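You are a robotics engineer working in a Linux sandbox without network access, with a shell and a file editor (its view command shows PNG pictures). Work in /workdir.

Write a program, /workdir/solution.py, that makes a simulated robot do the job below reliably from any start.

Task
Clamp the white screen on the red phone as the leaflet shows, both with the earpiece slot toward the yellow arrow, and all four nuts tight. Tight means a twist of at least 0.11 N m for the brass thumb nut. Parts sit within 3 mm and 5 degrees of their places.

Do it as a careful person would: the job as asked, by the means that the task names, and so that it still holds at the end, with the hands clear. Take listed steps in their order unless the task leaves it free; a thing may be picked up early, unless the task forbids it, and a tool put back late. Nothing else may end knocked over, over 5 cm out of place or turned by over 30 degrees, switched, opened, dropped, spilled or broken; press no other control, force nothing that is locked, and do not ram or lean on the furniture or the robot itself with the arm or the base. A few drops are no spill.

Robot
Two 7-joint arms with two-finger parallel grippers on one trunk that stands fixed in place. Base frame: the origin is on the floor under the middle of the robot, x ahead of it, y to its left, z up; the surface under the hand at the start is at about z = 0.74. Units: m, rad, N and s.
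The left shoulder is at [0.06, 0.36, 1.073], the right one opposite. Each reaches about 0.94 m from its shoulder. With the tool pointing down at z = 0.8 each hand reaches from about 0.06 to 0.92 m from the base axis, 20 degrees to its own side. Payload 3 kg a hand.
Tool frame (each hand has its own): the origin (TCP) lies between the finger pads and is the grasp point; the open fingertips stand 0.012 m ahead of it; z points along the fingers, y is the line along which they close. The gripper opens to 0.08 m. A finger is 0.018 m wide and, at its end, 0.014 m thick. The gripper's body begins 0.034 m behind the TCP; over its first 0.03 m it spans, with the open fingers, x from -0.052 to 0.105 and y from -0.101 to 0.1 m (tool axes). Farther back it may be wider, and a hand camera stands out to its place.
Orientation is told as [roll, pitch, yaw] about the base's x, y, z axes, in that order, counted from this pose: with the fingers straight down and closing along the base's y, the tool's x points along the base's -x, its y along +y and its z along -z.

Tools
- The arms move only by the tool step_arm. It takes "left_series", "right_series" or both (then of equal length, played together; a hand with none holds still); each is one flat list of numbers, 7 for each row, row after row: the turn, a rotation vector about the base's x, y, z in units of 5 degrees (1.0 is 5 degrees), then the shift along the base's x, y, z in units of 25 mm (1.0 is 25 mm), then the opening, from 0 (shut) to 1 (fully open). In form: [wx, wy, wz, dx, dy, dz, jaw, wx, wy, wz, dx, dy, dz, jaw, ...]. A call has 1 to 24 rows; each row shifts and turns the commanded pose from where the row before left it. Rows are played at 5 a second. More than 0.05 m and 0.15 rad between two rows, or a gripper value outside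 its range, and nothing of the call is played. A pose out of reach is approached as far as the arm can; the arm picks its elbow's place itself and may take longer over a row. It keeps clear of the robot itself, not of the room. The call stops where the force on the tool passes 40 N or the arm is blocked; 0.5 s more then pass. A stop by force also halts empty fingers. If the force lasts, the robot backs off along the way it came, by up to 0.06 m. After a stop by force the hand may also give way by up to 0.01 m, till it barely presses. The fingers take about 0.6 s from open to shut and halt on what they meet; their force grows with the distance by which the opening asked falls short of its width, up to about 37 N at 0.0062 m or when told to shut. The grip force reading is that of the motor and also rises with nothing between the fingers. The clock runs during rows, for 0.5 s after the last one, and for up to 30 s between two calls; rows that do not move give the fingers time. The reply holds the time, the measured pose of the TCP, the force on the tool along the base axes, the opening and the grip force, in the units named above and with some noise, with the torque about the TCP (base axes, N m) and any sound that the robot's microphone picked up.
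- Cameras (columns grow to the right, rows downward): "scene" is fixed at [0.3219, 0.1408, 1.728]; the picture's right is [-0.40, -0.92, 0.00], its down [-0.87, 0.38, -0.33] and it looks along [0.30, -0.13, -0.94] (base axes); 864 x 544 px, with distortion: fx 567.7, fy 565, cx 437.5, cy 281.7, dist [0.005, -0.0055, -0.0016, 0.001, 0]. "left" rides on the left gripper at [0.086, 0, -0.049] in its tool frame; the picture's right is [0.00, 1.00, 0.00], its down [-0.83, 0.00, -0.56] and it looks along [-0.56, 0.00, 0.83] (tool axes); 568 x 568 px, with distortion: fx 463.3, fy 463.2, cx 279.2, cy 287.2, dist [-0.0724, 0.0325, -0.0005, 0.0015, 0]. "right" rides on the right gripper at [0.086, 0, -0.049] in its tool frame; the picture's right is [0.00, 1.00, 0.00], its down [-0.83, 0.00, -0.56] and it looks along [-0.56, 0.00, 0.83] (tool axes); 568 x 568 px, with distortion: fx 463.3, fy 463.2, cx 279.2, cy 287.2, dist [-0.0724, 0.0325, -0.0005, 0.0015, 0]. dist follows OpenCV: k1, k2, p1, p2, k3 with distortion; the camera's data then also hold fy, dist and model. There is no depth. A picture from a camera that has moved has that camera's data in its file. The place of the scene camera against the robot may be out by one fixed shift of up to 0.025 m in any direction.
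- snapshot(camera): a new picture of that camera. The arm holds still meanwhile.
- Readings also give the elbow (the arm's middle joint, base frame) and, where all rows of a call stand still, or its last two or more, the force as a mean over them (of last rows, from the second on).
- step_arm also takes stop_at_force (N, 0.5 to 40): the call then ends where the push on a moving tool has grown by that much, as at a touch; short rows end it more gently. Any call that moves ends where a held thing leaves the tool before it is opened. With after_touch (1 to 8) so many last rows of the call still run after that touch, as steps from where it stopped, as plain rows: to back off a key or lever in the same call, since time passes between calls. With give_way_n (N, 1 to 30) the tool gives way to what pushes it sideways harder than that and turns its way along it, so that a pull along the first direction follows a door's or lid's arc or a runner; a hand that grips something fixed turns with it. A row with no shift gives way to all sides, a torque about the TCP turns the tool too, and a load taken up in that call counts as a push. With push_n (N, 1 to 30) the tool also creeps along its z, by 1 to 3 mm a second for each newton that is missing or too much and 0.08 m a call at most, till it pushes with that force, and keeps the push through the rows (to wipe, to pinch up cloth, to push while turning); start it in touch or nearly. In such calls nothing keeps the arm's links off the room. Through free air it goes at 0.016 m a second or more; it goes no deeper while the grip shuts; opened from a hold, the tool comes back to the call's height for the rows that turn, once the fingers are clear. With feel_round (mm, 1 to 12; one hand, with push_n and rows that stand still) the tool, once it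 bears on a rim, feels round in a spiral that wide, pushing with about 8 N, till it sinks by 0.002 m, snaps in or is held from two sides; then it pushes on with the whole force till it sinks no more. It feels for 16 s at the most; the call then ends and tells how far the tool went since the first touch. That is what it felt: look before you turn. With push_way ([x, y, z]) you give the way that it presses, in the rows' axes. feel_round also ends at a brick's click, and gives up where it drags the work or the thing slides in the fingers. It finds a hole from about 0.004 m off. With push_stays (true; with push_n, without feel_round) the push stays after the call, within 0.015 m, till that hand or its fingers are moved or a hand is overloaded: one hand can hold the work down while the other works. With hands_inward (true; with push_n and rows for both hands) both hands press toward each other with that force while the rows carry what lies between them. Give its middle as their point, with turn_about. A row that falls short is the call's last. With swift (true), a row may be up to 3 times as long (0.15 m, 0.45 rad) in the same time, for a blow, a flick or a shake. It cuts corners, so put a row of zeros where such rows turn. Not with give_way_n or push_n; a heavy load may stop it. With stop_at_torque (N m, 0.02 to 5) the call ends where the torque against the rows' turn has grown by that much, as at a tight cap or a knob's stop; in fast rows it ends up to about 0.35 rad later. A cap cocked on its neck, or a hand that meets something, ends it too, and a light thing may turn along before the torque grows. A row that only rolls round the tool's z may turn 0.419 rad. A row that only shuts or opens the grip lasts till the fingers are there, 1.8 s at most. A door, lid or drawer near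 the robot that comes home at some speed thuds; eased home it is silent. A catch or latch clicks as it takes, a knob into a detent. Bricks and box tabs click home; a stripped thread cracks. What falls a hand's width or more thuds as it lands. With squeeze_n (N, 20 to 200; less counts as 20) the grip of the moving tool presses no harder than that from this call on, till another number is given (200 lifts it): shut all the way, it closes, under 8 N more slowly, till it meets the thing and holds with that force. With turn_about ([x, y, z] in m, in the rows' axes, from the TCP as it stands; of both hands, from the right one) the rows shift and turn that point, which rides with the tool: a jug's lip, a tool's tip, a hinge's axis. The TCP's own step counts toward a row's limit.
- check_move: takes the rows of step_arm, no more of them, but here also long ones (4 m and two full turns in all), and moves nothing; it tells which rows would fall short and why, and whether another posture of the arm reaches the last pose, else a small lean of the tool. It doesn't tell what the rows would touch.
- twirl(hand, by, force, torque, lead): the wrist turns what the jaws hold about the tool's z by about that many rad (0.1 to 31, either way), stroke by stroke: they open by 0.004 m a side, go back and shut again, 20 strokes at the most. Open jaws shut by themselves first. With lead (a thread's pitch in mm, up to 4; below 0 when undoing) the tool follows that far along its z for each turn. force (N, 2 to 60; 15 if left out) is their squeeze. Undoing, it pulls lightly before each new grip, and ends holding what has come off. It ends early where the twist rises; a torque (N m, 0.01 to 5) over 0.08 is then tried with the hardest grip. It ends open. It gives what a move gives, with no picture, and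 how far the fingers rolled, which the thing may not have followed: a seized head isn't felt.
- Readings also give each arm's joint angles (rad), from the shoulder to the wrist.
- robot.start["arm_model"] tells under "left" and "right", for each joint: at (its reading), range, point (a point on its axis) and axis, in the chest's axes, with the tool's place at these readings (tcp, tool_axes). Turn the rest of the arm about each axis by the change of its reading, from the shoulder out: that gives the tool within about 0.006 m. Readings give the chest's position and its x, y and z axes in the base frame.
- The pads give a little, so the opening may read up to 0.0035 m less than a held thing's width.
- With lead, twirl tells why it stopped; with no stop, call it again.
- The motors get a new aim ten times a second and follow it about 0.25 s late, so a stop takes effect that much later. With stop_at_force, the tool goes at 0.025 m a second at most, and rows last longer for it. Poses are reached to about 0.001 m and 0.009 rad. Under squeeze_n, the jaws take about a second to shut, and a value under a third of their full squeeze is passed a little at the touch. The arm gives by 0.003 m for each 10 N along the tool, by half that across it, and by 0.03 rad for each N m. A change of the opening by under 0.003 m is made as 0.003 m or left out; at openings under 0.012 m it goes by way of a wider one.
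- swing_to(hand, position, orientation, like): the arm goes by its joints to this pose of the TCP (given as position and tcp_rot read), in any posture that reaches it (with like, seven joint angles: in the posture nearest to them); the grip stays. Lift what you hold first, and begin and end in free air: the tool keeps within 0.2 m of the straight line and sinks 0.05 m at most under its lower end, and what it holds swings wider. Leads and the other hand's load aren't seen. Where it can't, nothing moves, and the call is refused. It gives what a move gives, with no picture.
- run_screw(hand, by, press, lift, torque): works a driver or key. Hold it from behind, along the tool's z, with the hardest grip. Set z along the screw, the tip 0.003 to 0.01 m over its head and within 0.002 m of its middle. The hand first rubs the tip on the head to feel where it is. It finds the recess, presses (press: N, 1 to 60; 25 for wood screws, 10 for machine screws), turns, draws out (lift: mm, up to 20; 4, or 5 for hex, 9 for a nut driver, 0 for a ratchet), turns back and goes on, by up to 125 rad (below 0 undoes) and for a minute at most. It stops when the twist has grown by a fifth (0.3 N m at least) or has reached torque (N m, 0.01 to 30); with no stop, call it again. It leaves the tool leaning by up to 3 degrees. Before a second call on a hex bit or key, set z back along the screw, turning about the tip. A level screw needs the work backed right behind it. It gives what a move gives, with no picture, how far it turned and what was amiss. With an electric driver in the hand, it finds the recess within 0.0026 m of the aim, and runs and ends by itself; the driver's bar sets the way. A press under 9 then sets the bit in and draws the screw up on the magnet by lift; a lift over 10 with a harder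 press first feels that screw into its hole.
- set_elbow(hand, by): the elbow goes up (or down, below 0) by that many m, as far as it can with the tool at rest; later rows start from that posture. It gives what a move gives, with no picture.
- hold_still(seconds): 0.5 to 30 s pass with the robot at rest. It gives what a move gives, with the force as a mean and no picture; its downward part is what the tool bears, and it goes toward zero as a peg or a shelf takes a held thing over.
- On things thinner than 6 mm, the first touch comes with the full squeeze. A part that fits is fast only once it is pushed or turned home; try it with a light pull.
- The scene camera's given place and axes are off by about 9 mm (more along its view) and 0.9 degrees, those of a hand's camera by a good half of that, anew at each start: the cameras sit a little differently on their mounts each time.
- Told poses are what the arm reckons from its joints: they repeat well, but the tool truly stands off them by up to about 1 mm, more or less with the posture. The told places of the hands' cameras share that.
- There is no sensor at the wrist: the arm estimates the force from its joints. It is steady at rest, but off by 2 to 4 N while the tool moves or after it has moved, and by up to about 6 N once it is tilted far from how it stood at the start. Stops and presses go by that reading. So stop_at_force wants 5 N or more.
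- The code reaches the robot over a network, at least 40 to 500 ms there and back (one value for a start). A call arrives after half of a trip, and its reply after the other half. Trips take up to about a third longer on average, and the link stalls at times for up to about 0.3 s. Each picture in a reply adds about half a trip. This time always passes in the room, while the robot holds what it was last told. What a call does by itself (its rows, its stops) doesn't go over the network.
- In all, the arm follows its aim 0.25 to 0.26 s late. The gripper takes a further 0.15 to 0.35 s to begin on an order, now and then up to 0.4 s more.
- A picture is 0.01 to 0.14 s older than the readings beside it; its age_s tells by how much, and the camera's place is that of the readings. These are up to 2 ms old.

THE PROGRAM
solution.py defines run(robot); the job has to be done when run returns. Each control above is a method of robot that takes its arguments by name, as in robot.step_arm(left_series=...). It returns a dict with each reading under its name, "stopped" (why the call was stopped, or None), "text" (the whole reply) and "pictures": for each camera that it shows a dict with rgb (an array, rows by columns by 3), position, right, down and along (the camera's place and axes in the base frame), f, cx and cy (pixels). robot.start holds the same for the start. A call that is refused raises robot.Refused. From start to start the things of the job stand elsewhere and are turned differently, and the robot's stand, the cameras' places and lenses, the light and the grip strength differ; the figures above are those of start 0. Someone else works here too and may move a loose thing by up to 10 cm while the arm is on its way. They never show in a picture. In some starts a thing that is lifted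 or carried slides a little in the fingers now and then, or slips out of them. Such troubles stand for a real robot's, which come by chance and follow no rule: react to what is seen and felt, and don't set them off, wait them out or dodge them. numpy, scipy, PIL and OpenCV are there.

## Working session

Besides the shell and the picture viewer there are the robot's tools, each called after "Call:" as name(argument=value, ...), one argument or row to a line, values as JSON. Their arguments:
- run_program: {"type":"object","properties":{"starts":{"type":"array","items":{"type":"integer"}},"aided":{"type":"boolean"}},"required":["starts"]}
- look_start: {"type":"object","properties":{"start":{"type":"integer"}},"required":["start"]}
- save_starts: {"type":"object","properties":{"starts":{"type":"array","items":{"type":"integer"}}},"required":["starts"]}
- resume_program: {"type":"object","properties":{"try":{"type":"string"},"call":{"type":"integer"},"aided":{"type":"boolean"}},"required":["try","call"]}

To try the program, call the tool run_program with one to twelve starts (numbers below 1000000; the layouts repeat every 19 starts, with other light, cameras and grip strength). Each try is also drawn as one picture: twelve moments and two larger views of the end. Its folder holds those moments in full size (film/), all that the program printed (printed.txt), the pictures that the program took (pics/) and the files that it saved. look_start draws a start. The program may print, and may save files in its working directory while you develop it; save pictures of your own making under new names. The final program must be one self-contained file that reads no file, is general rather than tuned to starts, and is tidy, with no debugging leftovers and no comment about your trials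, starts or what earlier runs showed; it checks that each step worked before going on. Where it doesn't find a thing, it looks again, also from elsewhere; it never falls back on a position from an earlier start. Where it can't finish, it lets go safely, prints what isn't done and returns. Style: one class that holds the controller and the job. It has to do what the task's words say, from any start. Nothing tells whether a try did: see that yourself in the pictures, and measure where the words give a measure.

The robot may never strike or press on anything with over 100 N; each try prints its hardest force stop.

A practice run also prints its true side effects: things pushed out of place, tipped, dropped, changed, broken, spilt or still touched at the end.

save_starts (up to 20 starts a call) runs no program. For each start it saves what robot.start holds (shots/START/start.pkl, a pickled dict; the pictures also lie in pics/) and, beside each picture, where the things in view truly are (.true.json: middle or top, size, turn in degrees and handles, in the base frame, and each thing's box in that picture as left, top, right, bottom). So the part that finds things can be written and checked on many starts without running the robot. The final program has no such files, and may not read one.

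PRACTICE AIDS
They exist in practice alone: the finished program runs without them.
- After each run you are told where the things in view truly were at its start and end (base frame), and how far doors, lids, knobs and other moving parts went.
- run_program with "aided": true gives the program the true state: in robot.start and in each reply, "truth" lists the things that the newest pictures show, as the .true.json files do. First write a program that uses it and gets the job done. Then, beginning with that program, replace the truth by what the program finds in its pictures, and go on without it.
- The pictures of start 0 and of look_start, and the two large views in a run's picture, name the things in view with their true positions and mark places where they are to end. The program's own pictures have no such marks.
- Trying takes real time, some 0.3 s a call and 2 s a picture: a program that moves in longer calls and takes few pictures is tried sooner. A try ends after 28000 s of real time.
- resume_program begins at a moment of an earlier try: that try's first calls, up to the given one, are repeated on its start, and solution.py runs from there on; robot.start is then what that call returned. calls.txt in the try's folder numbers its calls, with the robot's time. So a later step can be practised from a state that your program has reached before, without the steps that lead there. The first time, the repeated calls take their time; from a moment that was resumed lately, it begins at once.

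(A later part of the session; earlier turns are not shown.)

View /workdir/runs/002_start0/film.png

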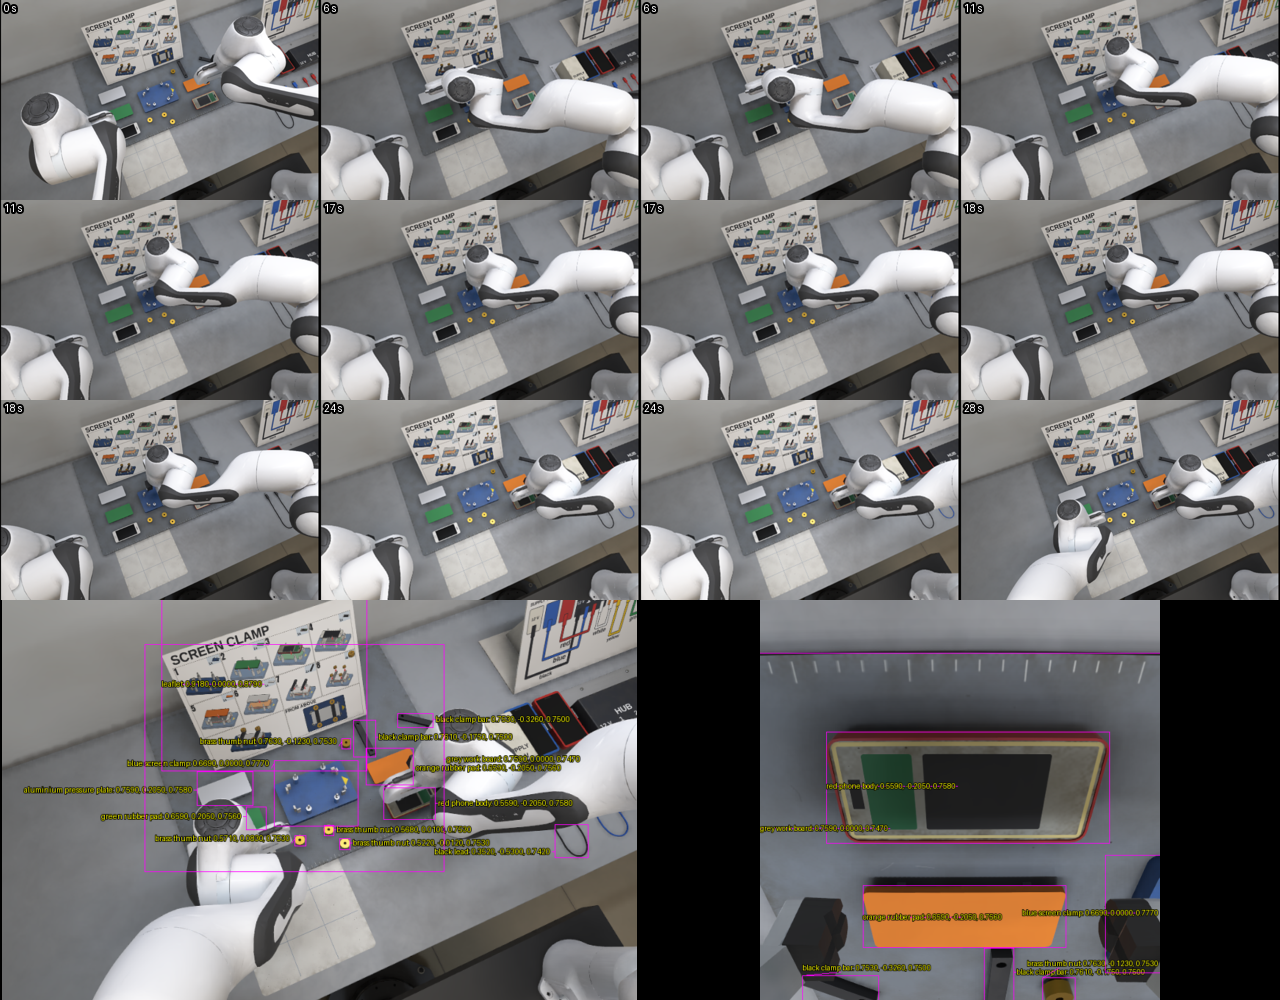

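```bash
cd /workdir; cat > dev/mont.py <<'EOF'
import sys,cv2,numpy as np,os
def mont(files,out,cols=3,scale=1.0,rot=False):
    ims=[]
    for f in files:
        im=cv2.imread(f) if isinstance(f,str) else f.copy()
        if rot: im=im[::-1,::-1].copy()
        if scale!=1: im=cv2.resize(im,None,fx=scale,fy=scale,interpolation=cv2.INTER_CUBIC if scale>1 else cv2.INTER_AREA)
        if isinstance(f,str): cv2.putText(im,os.path.basename(f)[:-4],(4,16),0,.55,(0,0,255),2)
        ims.append(im)
    h=max(i.shape[0] for i in ims); w=max(i.shape[1] for i in ims)
    rows=(len(ims)+cols-1)//cols
    M=np.zeros((rows*h,min(cols,len(ims))*w,3),np.uint8)
    for k,i in enumerate(ims): M[k//cols*h:k//cols*h+i.shape[0],k%cols*w:k%cols*w+i.shape[1]]=i
    cv2.imwrite(out,M)
if __name__=='__main__':
    mont(sys.argv[4:],sys.argv[1],int(sys.argv[2]),float(sys.argv[3]),os.environ.get('ROT'))
EOF
P=runs/002_start0/pics; ROT=1 python3 dev/mont.py dev/a.png 2 1.5 $P/003_right.png $P/006_right.png;  python3 dev/mont.py dev/b.png 3 1 $P/010_right.png $P/013_right.png $P/016_right.png $P/019_right.png $P/022_right.png $P/024_left.png
```

```text
(no output)
```

View /workdir/dev/a.png

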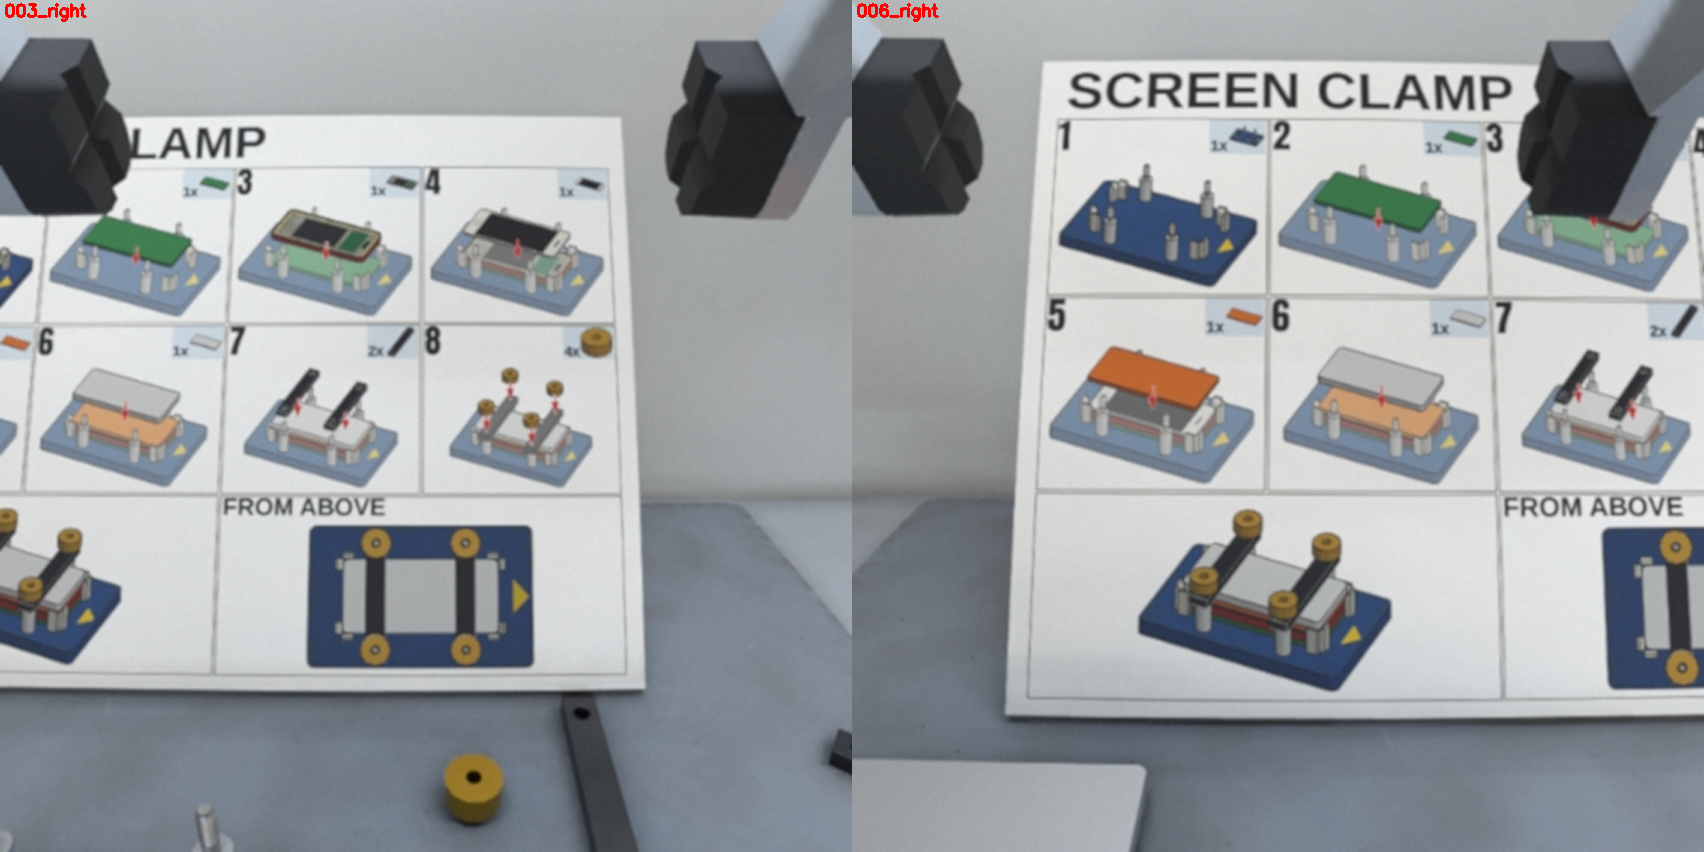

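View /workdir/dev/b.png

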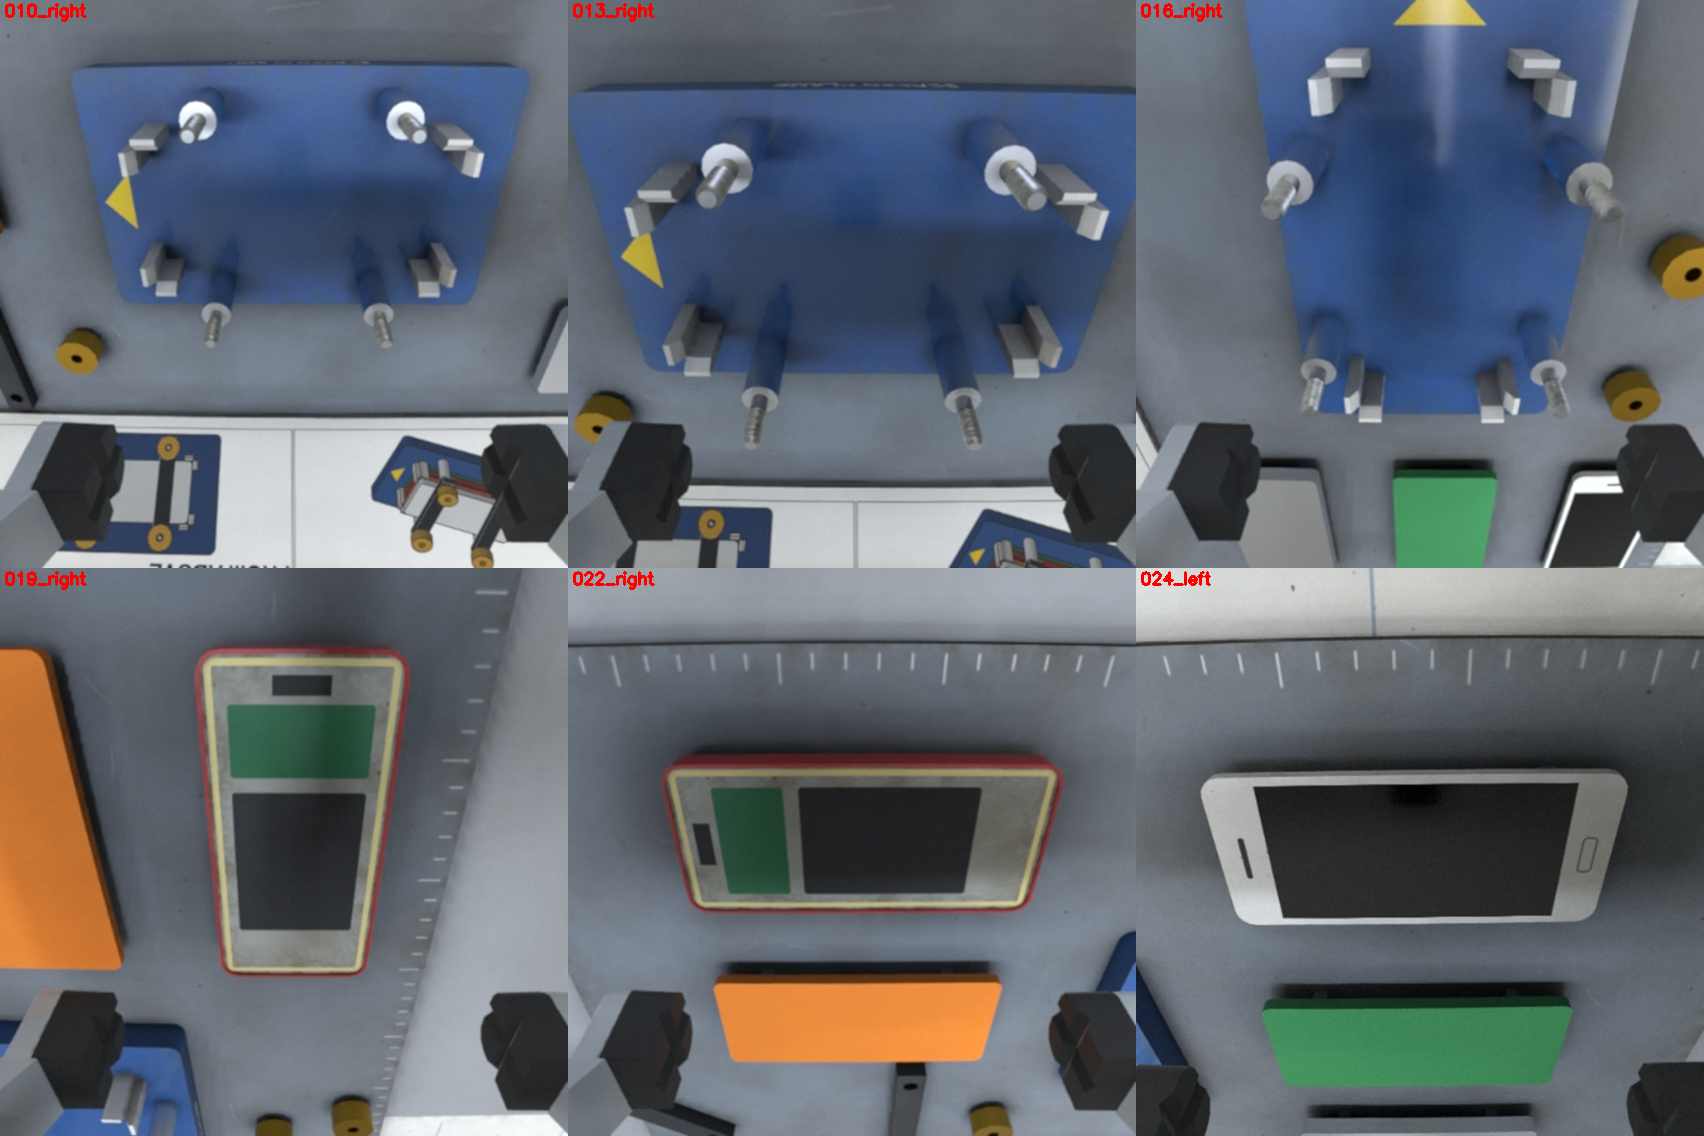

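```bash
cd /workdir; cat > dev/lib0.py <<'EOF'
import numpy as np, time, os, sys, pickle
from scipy.spatial.transform import Rotation as Rot
R0=np.diag([-1.,1,-1])
np.set_printoptions(precision=4,suppress=True,linewidth=150)
def ori(yaw=0,pitch=0,roll=0):
    return Rot.from_euler('xyz',[roll,pitch,yaw]).as_matrix()@R0
class B:
    def __init__(s,r):
        s.r=r; s.last=r.start; s.jaw={'left':1,'right':1}; s.shots=[]
    def pose(s,h):
        return np.array(s.last[h+'_position']),Rot.from_euler('xyz',s.last[h+'_tcp_rot']).as_matrix()@R0
    def show(s,h,tag=''):
        l=s.last
        print(tag,h,'t',l['t'],l[h+'_position'],l[h+'_tcp_rot'],'F',l[h+'_ft_force'],'M',l[h+'_moment'],'gap',l[h+'_finger_gap'],l[h+'_finger_force'],l['stopped'] or '')
    def rows(s,h,rows,tag='rows',**k):
        s.last=s.r.step_arm(**{h+'_series':[float(x) for r in rows for x in r]},**k); s.show(h,tag)
    def go(s,h,p,R,jaw=None,step=.04,**k):
        if jaw is not None: s.jaw[h]=jaw
        p0,Ra=s.pose(h)
        d=np.array(p)-p0; w=Rot.from_matrix(R@Ra.T).as_rotvec()
        n=int(max(np.ceil(np.linalg.norm(d)/step),np.ceil(np.linalg.norm(w)/.13),1))
        row=list(w/n/np.radians(5))+list(d/n/.025)+[s.jaw[h]]
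        while n>0:
            s.rows(h,[row]*min(n,24),'go %s'%np.array(p),**k); n-=24
    def grip(s,h,jaw,**k):
        s.jaw[h]=jaw; s.rows(h,[[0]*6+[jaw]]*2,'grip',**k)
    def snap(s,c):
        o=s.r.snapshot(camera=c); s.shots.append(dict(cam=c,pic=o['pictures'][c],state={k:v for k,v in s.last.items() if k not in('pictures',)},truth=o.get('truth')))
        return o
    def save(s): pickle.dump(s.shots,open('shots.pkl','wb'))
EOF
cat > solution.py <<'EOF'
import sys; sys.path.insert(0,'/workdir/dev')
from lib0 import *
def run(robot):
    b=B(robot)
    b.go('left',[.5,.45,1.05],ori())
    h='right'
    b.go(h,[.669,0,.87],ori(np.pi/2))
    for i in range(3): b.rows(h,[[0,0,0,0,0,0,1]])
    for i in range(6): b.rows(h,[[0,0,0,.0003/.025,0,0,1]])
    for i in range(6): b.rows(h,[[0,0,0,0,.0003/.025,0,1]])
    for i in range(4): b.go(h,[.669,0,.87],ori(np.pi/2))
    b.snap(h)
    for p,R in [([.669,0.02,.85],ori(np.pi/2)),([.669,-0.02,.85],ori(-np.pi/2)),([.669,0,.85],ori(-np.pi/4)),([.68,0,.86],ori(0)),([.62,0,.85],ori(0,-.4)),([.669,0,.85],ori(np.pi/4)),([.669,-.03,.85],ori(np.pi/2,-.4)),([.669,0,.86],ori(np.pi/2,0,-.3)),([.669,0,.87],ori(np.pi/2,.3))]:
        b.go(h,p,R); b.rows(h,[[0,0,0,0,0,0,1]]); b.snap(h)
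    b.go(h,[.6,-.05,.87],ori(0))
    b.go(h,[.51,-.012,.79],ori(0,-.2));b.snap(h)
    b.go(h,[.522,-.012,.775],ori(0,0));b.snap(h)
    b.go(h,[.6,-.15,.85],ori(0))
    b.go(h,[.74,-.175,.80],ori(0));b.snap(h)
    b.go(h,[.72,-.3,.85],ori(0));
    b.go(h,[.753,-.326,.79],ori(-.67));b.snap(h)
    b.go(h,[.55,-.2,1.0],ori(0));
    b.go(h,[.55,-.1,1.1],ori(0,-1.3));b.snap('scene')
    b.go(h,[.55,-.1,1.1],ori(0,0,1.4));b.snap('scene')
    b.save()
EOF
```

```text
(no output)
```

Call:
run_program(
  starts=[0],
  aided=true,
)

```text
start 0: the program ran to its end; ended at 92 s after 66 calls; force stops 0; side effects: none; picture: runs/003_start0/film.png
truly, at the start (base frame, m): green rubber pad middle [0.659, 0.205, 0.756], turned -90.0 degrees; red phone body middle [0.559, -0.205, 0.758], turned -90.0 degrees; white phone screen middle [0.559, 0.205, 0.756], turned -90.0 degrees; orange rubber pad middle [0.659, -0.205, 0.756], turned -90.0 degrees; aluminium pressure plate middle [0.759, 0.205, 0.758], turned -90.0 degrees; black clamp bar middle [0.761, -0.175, 0.75], turned -90.0 degrees; black clamp bar middle [0.753, -0.326, 0.75], turned -38.0 degrees; brass thumb nut middle [0.571, 0.083, 0.753], turned 161.0 degrees; brass thumb nut middle [0.568, 0.01, 0.753], turned -2.0 degrees; brass thumb nut middle [0.522, -0.012, 0.753], turned 63.0 degrees; brass thumb nut middle [0.763, -0.123, 0.753], turned -165.0 degrees; blue screen clamp middle [0.669, 0.0, 0.777], turned -90.0 degrees; grey work board middle [0.759, 0.0, 0.747], turned -90.0 degrees; leaflet middle [0.918, 0.0, 0.879], turned -90.0 degrees
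truly, at the end (base frame, m): green rubber pad middle [0.659, 0.205, 0.756], turned -90.0 degrees; red phone body middle [0.559, -0.205, 0.758], turned -90.0 degrees; white phone screen middle [0.559, 0.205, 0.756], turned -90.0 degrees; orange rubber pad middle [0.659, -0.205, 0.756], turned -90.0 degrees; aluminium pressure plate middle [0.759, 0.205, 0.758], turned -90.0 degrees; black clamp bar middle [0.761, -0.175, 0.75], turned -90.0 degrees; black clamp bar middle [0.753, -0.326, 0.75], turned -38.0 degrees; brass thumb nut middle [0.571, 0.083, 0.753], turned 161.0 degrees; brass thumb nut middle [0.568, 0.01, 0.753], turned -2.0 degrees; brass thumb nut middle [0.522, -0.012, 0.753], turned 63.0 degrees; brass thumb nut middle [0.763, -0.123, 0.753], turned -165.0 degrees; blue screen clamp middle [0.669, 0.0, 0.777], turned -90.0 degrees; grey work board middle [0.759, 0.0, 0.747], turned -90.0 degrees
2, -0.2, 0.3] M [-0.09, 0.16, 0.25] gap 0.08 0.1 
go [0.669 0.    0.85 ] right t 51.8 [0.6696, -0.0009, 0.85] [0.006, -0.004, 0.789] F [1.9, 0.3, 0.1] M [0.01, 0.34, -0.23] gap 0.08 0.2 
rows right t 53.0 [0.6695, -0.0006, 0.85] [0.005, -0.005, 0.785] F [2.5, -0.1, 0.2] M [0.05, 0.41, -0.19] gap 0.08 0.0 
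go [ 0.669 -0.03   0.85 ] right t 56.0 [0.6683, -0.03, 0.8497] [-0.011, -0.398, 1.578] F [-0.3, -1.1, 2.1] M [-0.02, 0.11, -0.08] gap 0.08 0.1 
rows right t 57.1 [0.6687, -0.0296, 0.8501] [-0.009, -0.396, 1.574] F [0.3, -1.1, 0.9] M [-0.06, 0.16, -0.09] gap 0.08 0.2 
go [0.669 0.    0.86 ] right t 59.5 [0.6694, -0.0002, 0.8603] [-0.293, -0.002, 1.574] F [-0.2, -0.1, 3.0] M [-0.1, -0.12, -0.04] gap 0.08 0.1 
rows right t 60.6 [0.6694, -0.0003, 0.8602] [-0.293, -0.002, 1.574] F [-0.4, 0.0, 2.7] M [-0.12, -0.13, -0.05] gap 0.08 0.0 
go [0.669 0.    0.87 ] right t 62.9 [0.6686, 0.0006, 0.8703] [-0.005, 0.302, 1.568] F [1.4, -0.8, 0.5] M [0.23, 0.08, -0.05] gap 0.08 0.1 
rows right t 64.0 [0.6688, 0.0005, 0.8697] [-0.005, 0.302, 1.568] F [2.3, -1.1, 0.5] M [0.26, 0.17, -0.03] gap 0.08 0.1 
go [ 0.6  -0.05  0.87] right t 68.1 [0.6003, -0.0503, 0.8703] [0.004, 0.002, -0.003] F [1.2, 0.1, -0.1] M [0.08, 0.21, -0.11] gap 0.08 0.1 
go [ 0.51  -0.012  0.79 ] right t 69.7 [0.5097, -0.0122, 0.7898] [-0.005, -0.202, 0.0] F [2.3, -1.1, 1.6] M [0.04, 0.21, 0.15] gap 0.08 0.1 
go [ 0.522 -0.012  0.775] right t 71.6 [0.5218, -0.0112, 0.7743] [-0.001, -0.002, 0.005] F [1.4, -0.3, 1.6] M [-0.03, 0.29, -0.19] gap 0.08 0.0 
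go [ 0.6  -0.15  0.85] right t 74.1 [0.5995, -0.1507, 0.8506] [0.004, 0.002, -0.002] F [1.9, 0.8, 1.1] M [0.04, 0.33, -0.12] gap 0.08 0.0 
go [ 0.74  -0.175  0.8  ] right t 75.8 [0.7398, -0.1752, 0.8004] [-0.003, 0.003, -0.002] F [-0.6, -1.1, 1.7] M [0.12, -0.03, -0.1] gap 0.08 0.0 
go [ 0.72 -0.3   0.85] right t 78.2 [0.72, -0.3005, 0.8498] [0.0, -0.004, 0.0] F [2.4, -0.1, 0.6] M [0.07, 0.33, -0.1] gap 0.08 0.0 
go [ 0.753 -0.326  0.79 ] right t 80.3 [0.7533, -0.3255, 0.7901] [0.0, -0.003, -0.666] F [1.9, -0.6, 2.0] M [0.07, 0.2, -0.16] gap 0.08 0.0 
go [ 0.55 -0.2   1.  ] right t 83.4 [0.5491, -0.2, 0.9994] [0.005, 0.002, -0.002] F [1.4, -0.6, 1.1] M [0.13, 0.23, -0.05] gap 0.08 0.0 
go [ 0.55 -0.1   1.1 ] right t 87.6 [0.5505, -0.1, 1.0995] [-0.01, -1.293, 0.005] F [0.8, 1.4, 1.4] M [-0.1, 0.12, -0.14] gap 0.08 0.0 
go [ 0.55 -0.1   1.1 ] right t 91.4 [0.5504, -0.0996, 1.0977] [1.084, -0.365, -0.232] F [0.8, -1.2, 0.5] M [0.07, 0.03, 0.08] gap 0.08 0.0
```

Call:
save_starts(
  starts=[19,20,21,22,37,39,1001,1002],
)

```text
shots/19: start.pkl, pics/000_scene.true.json, pics/000_right.true.json, pics/000_left.true.json
shots/20: start.pkl, pics/000_scene.true.json, pics/000_right.true.json, pics/000_left.true.json
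shots/21: start.pkl, pics/000_scene.true.json, pics/000_right.true.json, pics/000_left.true.json
shots/22: start.pkl, pics/000_scene.true.json, pics/000_right.true.json, pics/000_left.true.json
shots/37: start.pkl, pics/000_scene.true.json, pics/000_right.true.json, pics/000_left.true.json
shots/39: start.pkl, pics/000_scene.true.json, pics/000_right.true.json, pics/000_left.true.json
shots/1001: start.pkl, pics/000_scene.true.json, pics/000_right.true.json, pics/000_left.true.json
shots/1002: start.pkl, pics/000_scene.true.json, pics/000_right.true.json, pics/000_left.true.json
```

```bash
cd /workdir; head -24 runs/003_start0/printed.txt | cut -c1-130; python3 -c "
import json,pickle
for s in [0,19,1,20,39,2,21,18,37,1001,13,1002,14]:
    th=json.load(open(f'shots/{s}/pics/000_scene.true.json'))['things']
    d=pickle.load(open(f'shots/{s}/start.pkl','rb'))
    p=d['pictures']
    print(s,d['left_position'],p['scene']['position'],p['left']['f'],p['left']['cx'],p['left']['dist'],p['right']['f'],p['left']['rgb'].shape,p['scene']['rgb'].shape)
    print('    ',[(t['name'][:5],t['centre'][:2]) for t in th if 'nut' in t['name'] or 'clamp' in t['name']])
"; P=runs/003_start0/pics; ls $P | grep png | tr '\n' ' '
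```

```text
go [0.5  0.45 1.05] left t 1.6 [0.5004, 0.4505, 1.0499] [-0.003, 0.0, 0.0] F [-1.0, -2.2, -0.6] M [0.21, -0.04, 0.1] gap 0.08 0.0 
go [0.669 0.    0.87 ] right t 5.0 [0.6693, 0.0002, 0.8704] [0.004, 0.002, 1.569] F [-0.3, -1.2, 0.6] M [-0.01, -0.05, -0.08] gap 
rows right t 6.1 [0.669, 0.0005, 0.8706] [0.001, 0.0, 1.566] F [0.1, -1.3, 0.1] M [0.0, -0.03, -0.05] gap 0.08 0.0 
rows right t 7.2 [0.669, 0.0005, 0.8706] [0.001, 0.0, 1.566] F [0.2, -1.2, 0.1] M [0.0, -0.02, -0.05] gap 0.08 0.0 
rows right t 8.4 [0.669, 0.0005, 0.8706] [0.001, 0.0, 1.566] F [0.1, -1.2, 0.1] M [-0.01, -0.03, -0.05] gap 0.08 0.0 
rows right t 9.5 [0.669, 0.0005, 0.8706] [0.001, 0.0, 1.566] F [0.1, -1.2, 0.0] M [-0.01, -0.03, -0.05] gap 0.08 0.1 
rows right t 10.6 [0.669, 0.0005, 0.8705] [0.001, 0.0, 1.566] F [0.1, -1.2, 0.1] M [-0.01, -0.03, -0.05] gap 0.08 0.1 
rows right t 11.9 [0.669, 0.0005, 0.8706] [0.001, 0.0, 1.566] F [0.1, -1.2, 0.0] M [-0.01, -0.03, -0.05] gap 0.08 0.1 
rows right t 13.0 [0.6699, 0.0007, 0.8703] [0.001, 0.0, 1.566] F [0.9, 0.0, 1.7] M [-0.14, 0.07, -0.03] gap 0.08 0.0 
rows right t 14.1 [0.6701, 0.0006, 0.8705] [0.001, 0.0, 1.566] F [1.1, -0.1, 1.1] M [-0.14, 0.08, -0.03] gap 0.08 0.1 
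rows right t 15.3 [0.6701, 0.0006, 0.8705] [0.001, 0.0, 1.566] F [1.1, -0.1, 1.1] M [-0.13, 0.09, -0.02] gap 0.08 0.0 
rows right t 16.4 [0.6701, 0.0006, 0.8705] [0.001, 0.0, 1.566] F [1.1, 0.0, 1.1] M [-0.14, 0.09, -0.02] gap 0.08 0.0 
rows right t 17.4 [0.6704, 0.0014, 0.8704] [0.001, 0.0, 1.566] F [1.1, -0.5, 0.4] M [-0.1, 0.15, -0.07] gap 0.08 0.0 
rows right t 18.5 [0.6706, 0.0012, 0.8707] [0.001, 0.0, 1.566] F [1.5, -0.5, 0.5] M [-0.11, 0.18, -0.09] gap 0.08 0.1 
rows right t 19.6 [0.6709, 0.0021, 0.8709] [0.001, 0.0, 1.566] F [1.2, -0.9, 1.1] M [-0.05, 0.14, -0.07] gap 0.08 0.1 
rows right t 20.7 [0.6709, 0.0021, 0.8709] [0.001, 0.0, 1.566] F [1.1, -0.9, 1.1] M [-0.06, 0.14, -0.08] gap 0.08 0.1 
rows right t 21.8 [0.6709, 0.0021, 0.8709] [0.001, 0.0, 1.566] F [1.2, -0.9, 1.1] M [-0.06, 0.14, -0.07] gap 0.08 0.1 
go [0.669 0.    0.87 ] right t 22.9 [0.6692, 0.0006, 0.8698] [0.002, 0.0, 1.574] F [1.2, -1.4, 0.9] M [0.03, 0.22, -0.05] gap 0.08
go [0.669 0.    0.87 ] right t 24.1 [0.6689, -0.0002, 0.8701] [0.002, 0.0, 1.574] F [1.2, -1.1, 1.0] M [0.0, 0.28, 0.0] gap 0.08 0
go [0.669 0.    0.87 ] right t 25.2 [0.6689, -0.0, 0.8701] [-0.007, 0.003, 1.568] F [1.2, -0.8, 0.6] M [-0.01, 0.28, -0.02] gap 0.
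go [0.669 0.    0.87 ] right t 26.3 [0.6689, -0.0002, 0.8698] [0.002, 0.0, 1.574] F [1.3, 0.1, 0.6] M [-0.09, 0.31, 0.03] gap 0.08
go [0.669 0.02  0.85 ] right t 28.0 [0.6687, 0.0197, 0.8494] [0.002, 0.002, 1.566] F [1.2, -0.5, 1.7] M [0.08, 0.26, -0.09] gap 0.
rows right t 29.1 [0.6686, 0.0201, 0.8497] [0.002, 0.0, 1.566] F [1.3, 0.4, 1.7] M [-0.04, 0.25, -0.14] gap 0.08 0.1 
go [ 0.669 -0.02   0.85 ] right t 35.4 [0.6686, -0.0184, 0.8496] [-0.001, 0.0, -1.443] F [0.4, 0.2, 1.5] M [-0.02, 0.04, -0.03] ga
0 [0.5285, 0.3005, 1.0587] [0.3219 0.1408 1.728 ] 463.3 279.2 [-0.0724  0.0325 -0.0005  0.0015  0.    ] 463.3 (568, 568, 3) (544, 864, 3)
     [('black', [0.761, -0.175]), ('black', [0.753, -0.326]), ('brass', [0.571, 0.083]), ('brass', [0.568, 0.01]), ('brass', [0.522, -0.012]), ('brass', [0.763, -0.123]), ('blue ', [0.669, 0.0])]
19 [0.5126, 0.2481, 0.9984] [ 0.4037 -0.0312  1.7539] 463.3 279.2 [-0.0724  0.0325 -0.0005  0.0015  0.    ] 463.3 (568, 568, 3) (544, 864, 3)
     [('black', [0.761, -0.175]), ('black', [0.753, -0.326]), ('brass', [0.571, 0.083]), ('brass', [0.568, 0.01]), ('brass', [0.522, -0.012]), ('brass', [0.763, -0.123]), ('blue ', [0.669, 0.0])]
1 [0.5142, 0.2962, 1.0644] [ 0.2626 -0.4628  1.723 ] 463.3 279.2 [-0.0724  0.0325 -0.0005  0.0015  0.    ] 463.3 (568, 568, 3) (544, 864, 3)
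     [('black', [0.873, -0.077]), ('black', [0.818, -0.178]), ('brass', [0.615, 0.105]), ('brass', [0.863, 0.107]), ('brass', [0.683, 0.232]), ('brass', [0.58, -0.004])]
20 [0.498, 0.3312, 1.0932] [0.3624 0.1078 1.8361] 463.3 279.2 [-0.0724  0.0325 -0.0005  0.0015  0.    ] 463.3 (568, 568, 3) (544, 864, 3)
     [('black', [0.873, -0.077]), ('black', [0.818, -0.178]), ('brass', [0.615, 0.105]), ('brass', [0.863, 0.107]), ('brass', [0.683, 0.232]), ('brass', [0.58, -0.004])]
39 [0.4042, 0.3343, 1.0212] [0.5193 0.1155 1.7317] 463.3 279.2 [-0.0724  0.0325 -0.0005  0.0015  0.    ] 463.3 (568, 568, 3) (544, 864, 3)
     [('black', [0.873, -0.077]), ('black', [0.818, -0.178]), ('brass', [0.615, 0.105]), ('brass', [0.863, 0.107]), ('brass', [0.683, 0.232]), ('brass', [0.58, -0.004]), ('blue ', [0.769, 0.15])]
2 [0.5886, 0.2592, 1.0783] [0.4162 0.0102 1.7536] 463.3 279.2 [-0.0724  0.0325 -0.0005  0.0015  0.    ] 463.3 (568, 568, 3) (544, 864, 3)
     [('black', [0.684, -0.274]), ('black', [0.489, -0.224]), ('brass', [0.773, 0.093]), ('brass', [0.486, 0.042]), ('brass', [0.556, 0.087]), ('brass', [0.79, -0.236]), ('blue ', [0.669, 0.05])]
21 [0.6313, 0.3026, 1.0081] [0.3682 0.0727 1.7439] 463.3 279.2 [-0.0724  0.0325 -0.0005  0.0015  0.    ] 463.3 (568, 568, 3) (544, 864, 3)
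     [('black', [0.684, -0.274]), ('black', [0.489, -0.224]), ('brass', [0.773, 0.093]), ('brass', [0.486, 0.042]), ('brass', [0.556, 0.087]), ('brass', [0.79, -0.236]), ('blue ', [0.669, 0.05])]
18 [0.4995, 0.2534, 1.0479] [0.4995 0.2125 1.7558] 463.3 279.2 [-0.0724  0.0325 -0.0005  0.0015  0.    ] 463.3 (568, 568, 3) (544, 864, 3)
     [('black', [0.867, -0.199]), ('black', [0.862, -0.064]), ('brass', [0.66, 0.139]), ('brass', [0.605, 0.049]), ('brass', [0.558, 0.101]), ('brass', [0.602, -0.161]), ('blue ', [0.769, 0.1])]
37 [0.4926, 0.3124, 1.0393] [0.4496 0.0866 1.7569] 463.3 279.2 [-0.0724  0.0325 -0.0005  0.0015  0.    ] 463.3 (568, 568, 3) (544, 864, 3)
     [('black', [0.867, -0.199]), ('black', [0.862, -0.064]), ('brass', [0.66, 0.139]), ('brass', [0.605, 0.049]), ('brass', [0.558, 0.101]), ('brass', [0.602, -0.161]), ('blue ', [0.769, 0.1])]
1001 [0.4543, 0.2397, 1.0315] [0.3906 0.0903 1.7467] 463.3 279.2 [-0.0724  0.0325 -0.0005  0.0015  0.    ] 463.3 (568, 568, 3) (544, 864, 3)
     [('black', [0.723, -0.116]), ('black', [0.489, -0.234]), ('brass', [0.768, 0.158]), ('brass', [0.451, 0.148]), ('brass', [0.569, 0.039]), ('brass', [0.769, -0.236]), ('blue ', [0.669, 0.05])]
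13 [0.4762, 0.319, 1.0331] [0.3493 0.0245 1.7438] 463.3 279.2 [-0.0724  0.0325 -0.0005  0.0015  0.    ] 463.3 (568, 568, 3) (544, 864, 3)
     [('black', [0.723, -0.116]), ('black', [0.489, -0.234]), ('brass', [0.768, 0.158]), ('brass', [0.451, 0.148]), ('brass', [0.569, 0.039]), ('brass', [0.769, -0.236]), ('blue ', [0.669, 0.05])]
1002 [0.529, 0.3297, 1.0634] [0.4073 0.1899 1.7514] 463.3 279.2 [-0.0724  0.0325 -0.0005  0.0015  0.    ] 463.3 (568, 568, 3) (544, 864, 3)
     [('black', [0.773, -0.223]), ('black', [0.488, -0.006]), ('brass', [0.554, 0.134]), ('brass', [0.562, 0.083]), ('brass', [0.78, 0.005]), ('brass', [0.543, -0.012]), ('blue ', [0.669, 0.05])]
14 [0.4637, 0.3155, 1.0699] [0.4028 0.2172 1.7389] 463.3 279.2 [-0.0724  0.0325 -0.0005  0.0015  0.    ] 463.3 (568, 568, 3) (544, 864, 3)
     [('black', [0.773, -0.223]), ('black', [0.488, -0.006]), ('brass', [0.554, 0.134]), ('brass', [0.562, 0.083]), ('brass', [0.78, 0.005]), ('brass', [0.543, -0.012]), ('blue ', [0.669, 0.05])]
000_left.png 000_right.png 000_scene.png 026_right.png 030_right.png 035_right.png 039_right.png 043_right.png 046_right.png 050_right.png 054_right.png 057_right.png 061_right.png 065_right.png 067_right.png 071_right.png 075_right.png 079_scene.png 081_scene.png 
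```

```bash
cd /workdir; P=runs/003_start0/pics; python3 dev/mont.py dev/a.png 3 1 $P/065_right.png $P/067_right.png $P/071_right.png $P/075_right.png $P/043_right.png $P/050_right.png;  python3 - <<'EOF'
import cv2,numpy as np
P='/workdir/runs/003_start0/pics/'
a=cv2.imread(P+'079_scene.png'); b=cv2.imread(P+'081_scene.png')
cv2.imwrite('/workdir/dev/b.png',np.hstack([cv2.resize(x[100:450,350:750],None,fx=2.1,fy=2.1,interpolation=cv2.INTER_CUBIC) for x in (a,b)]))
EOF
```

```text
(no output)
```

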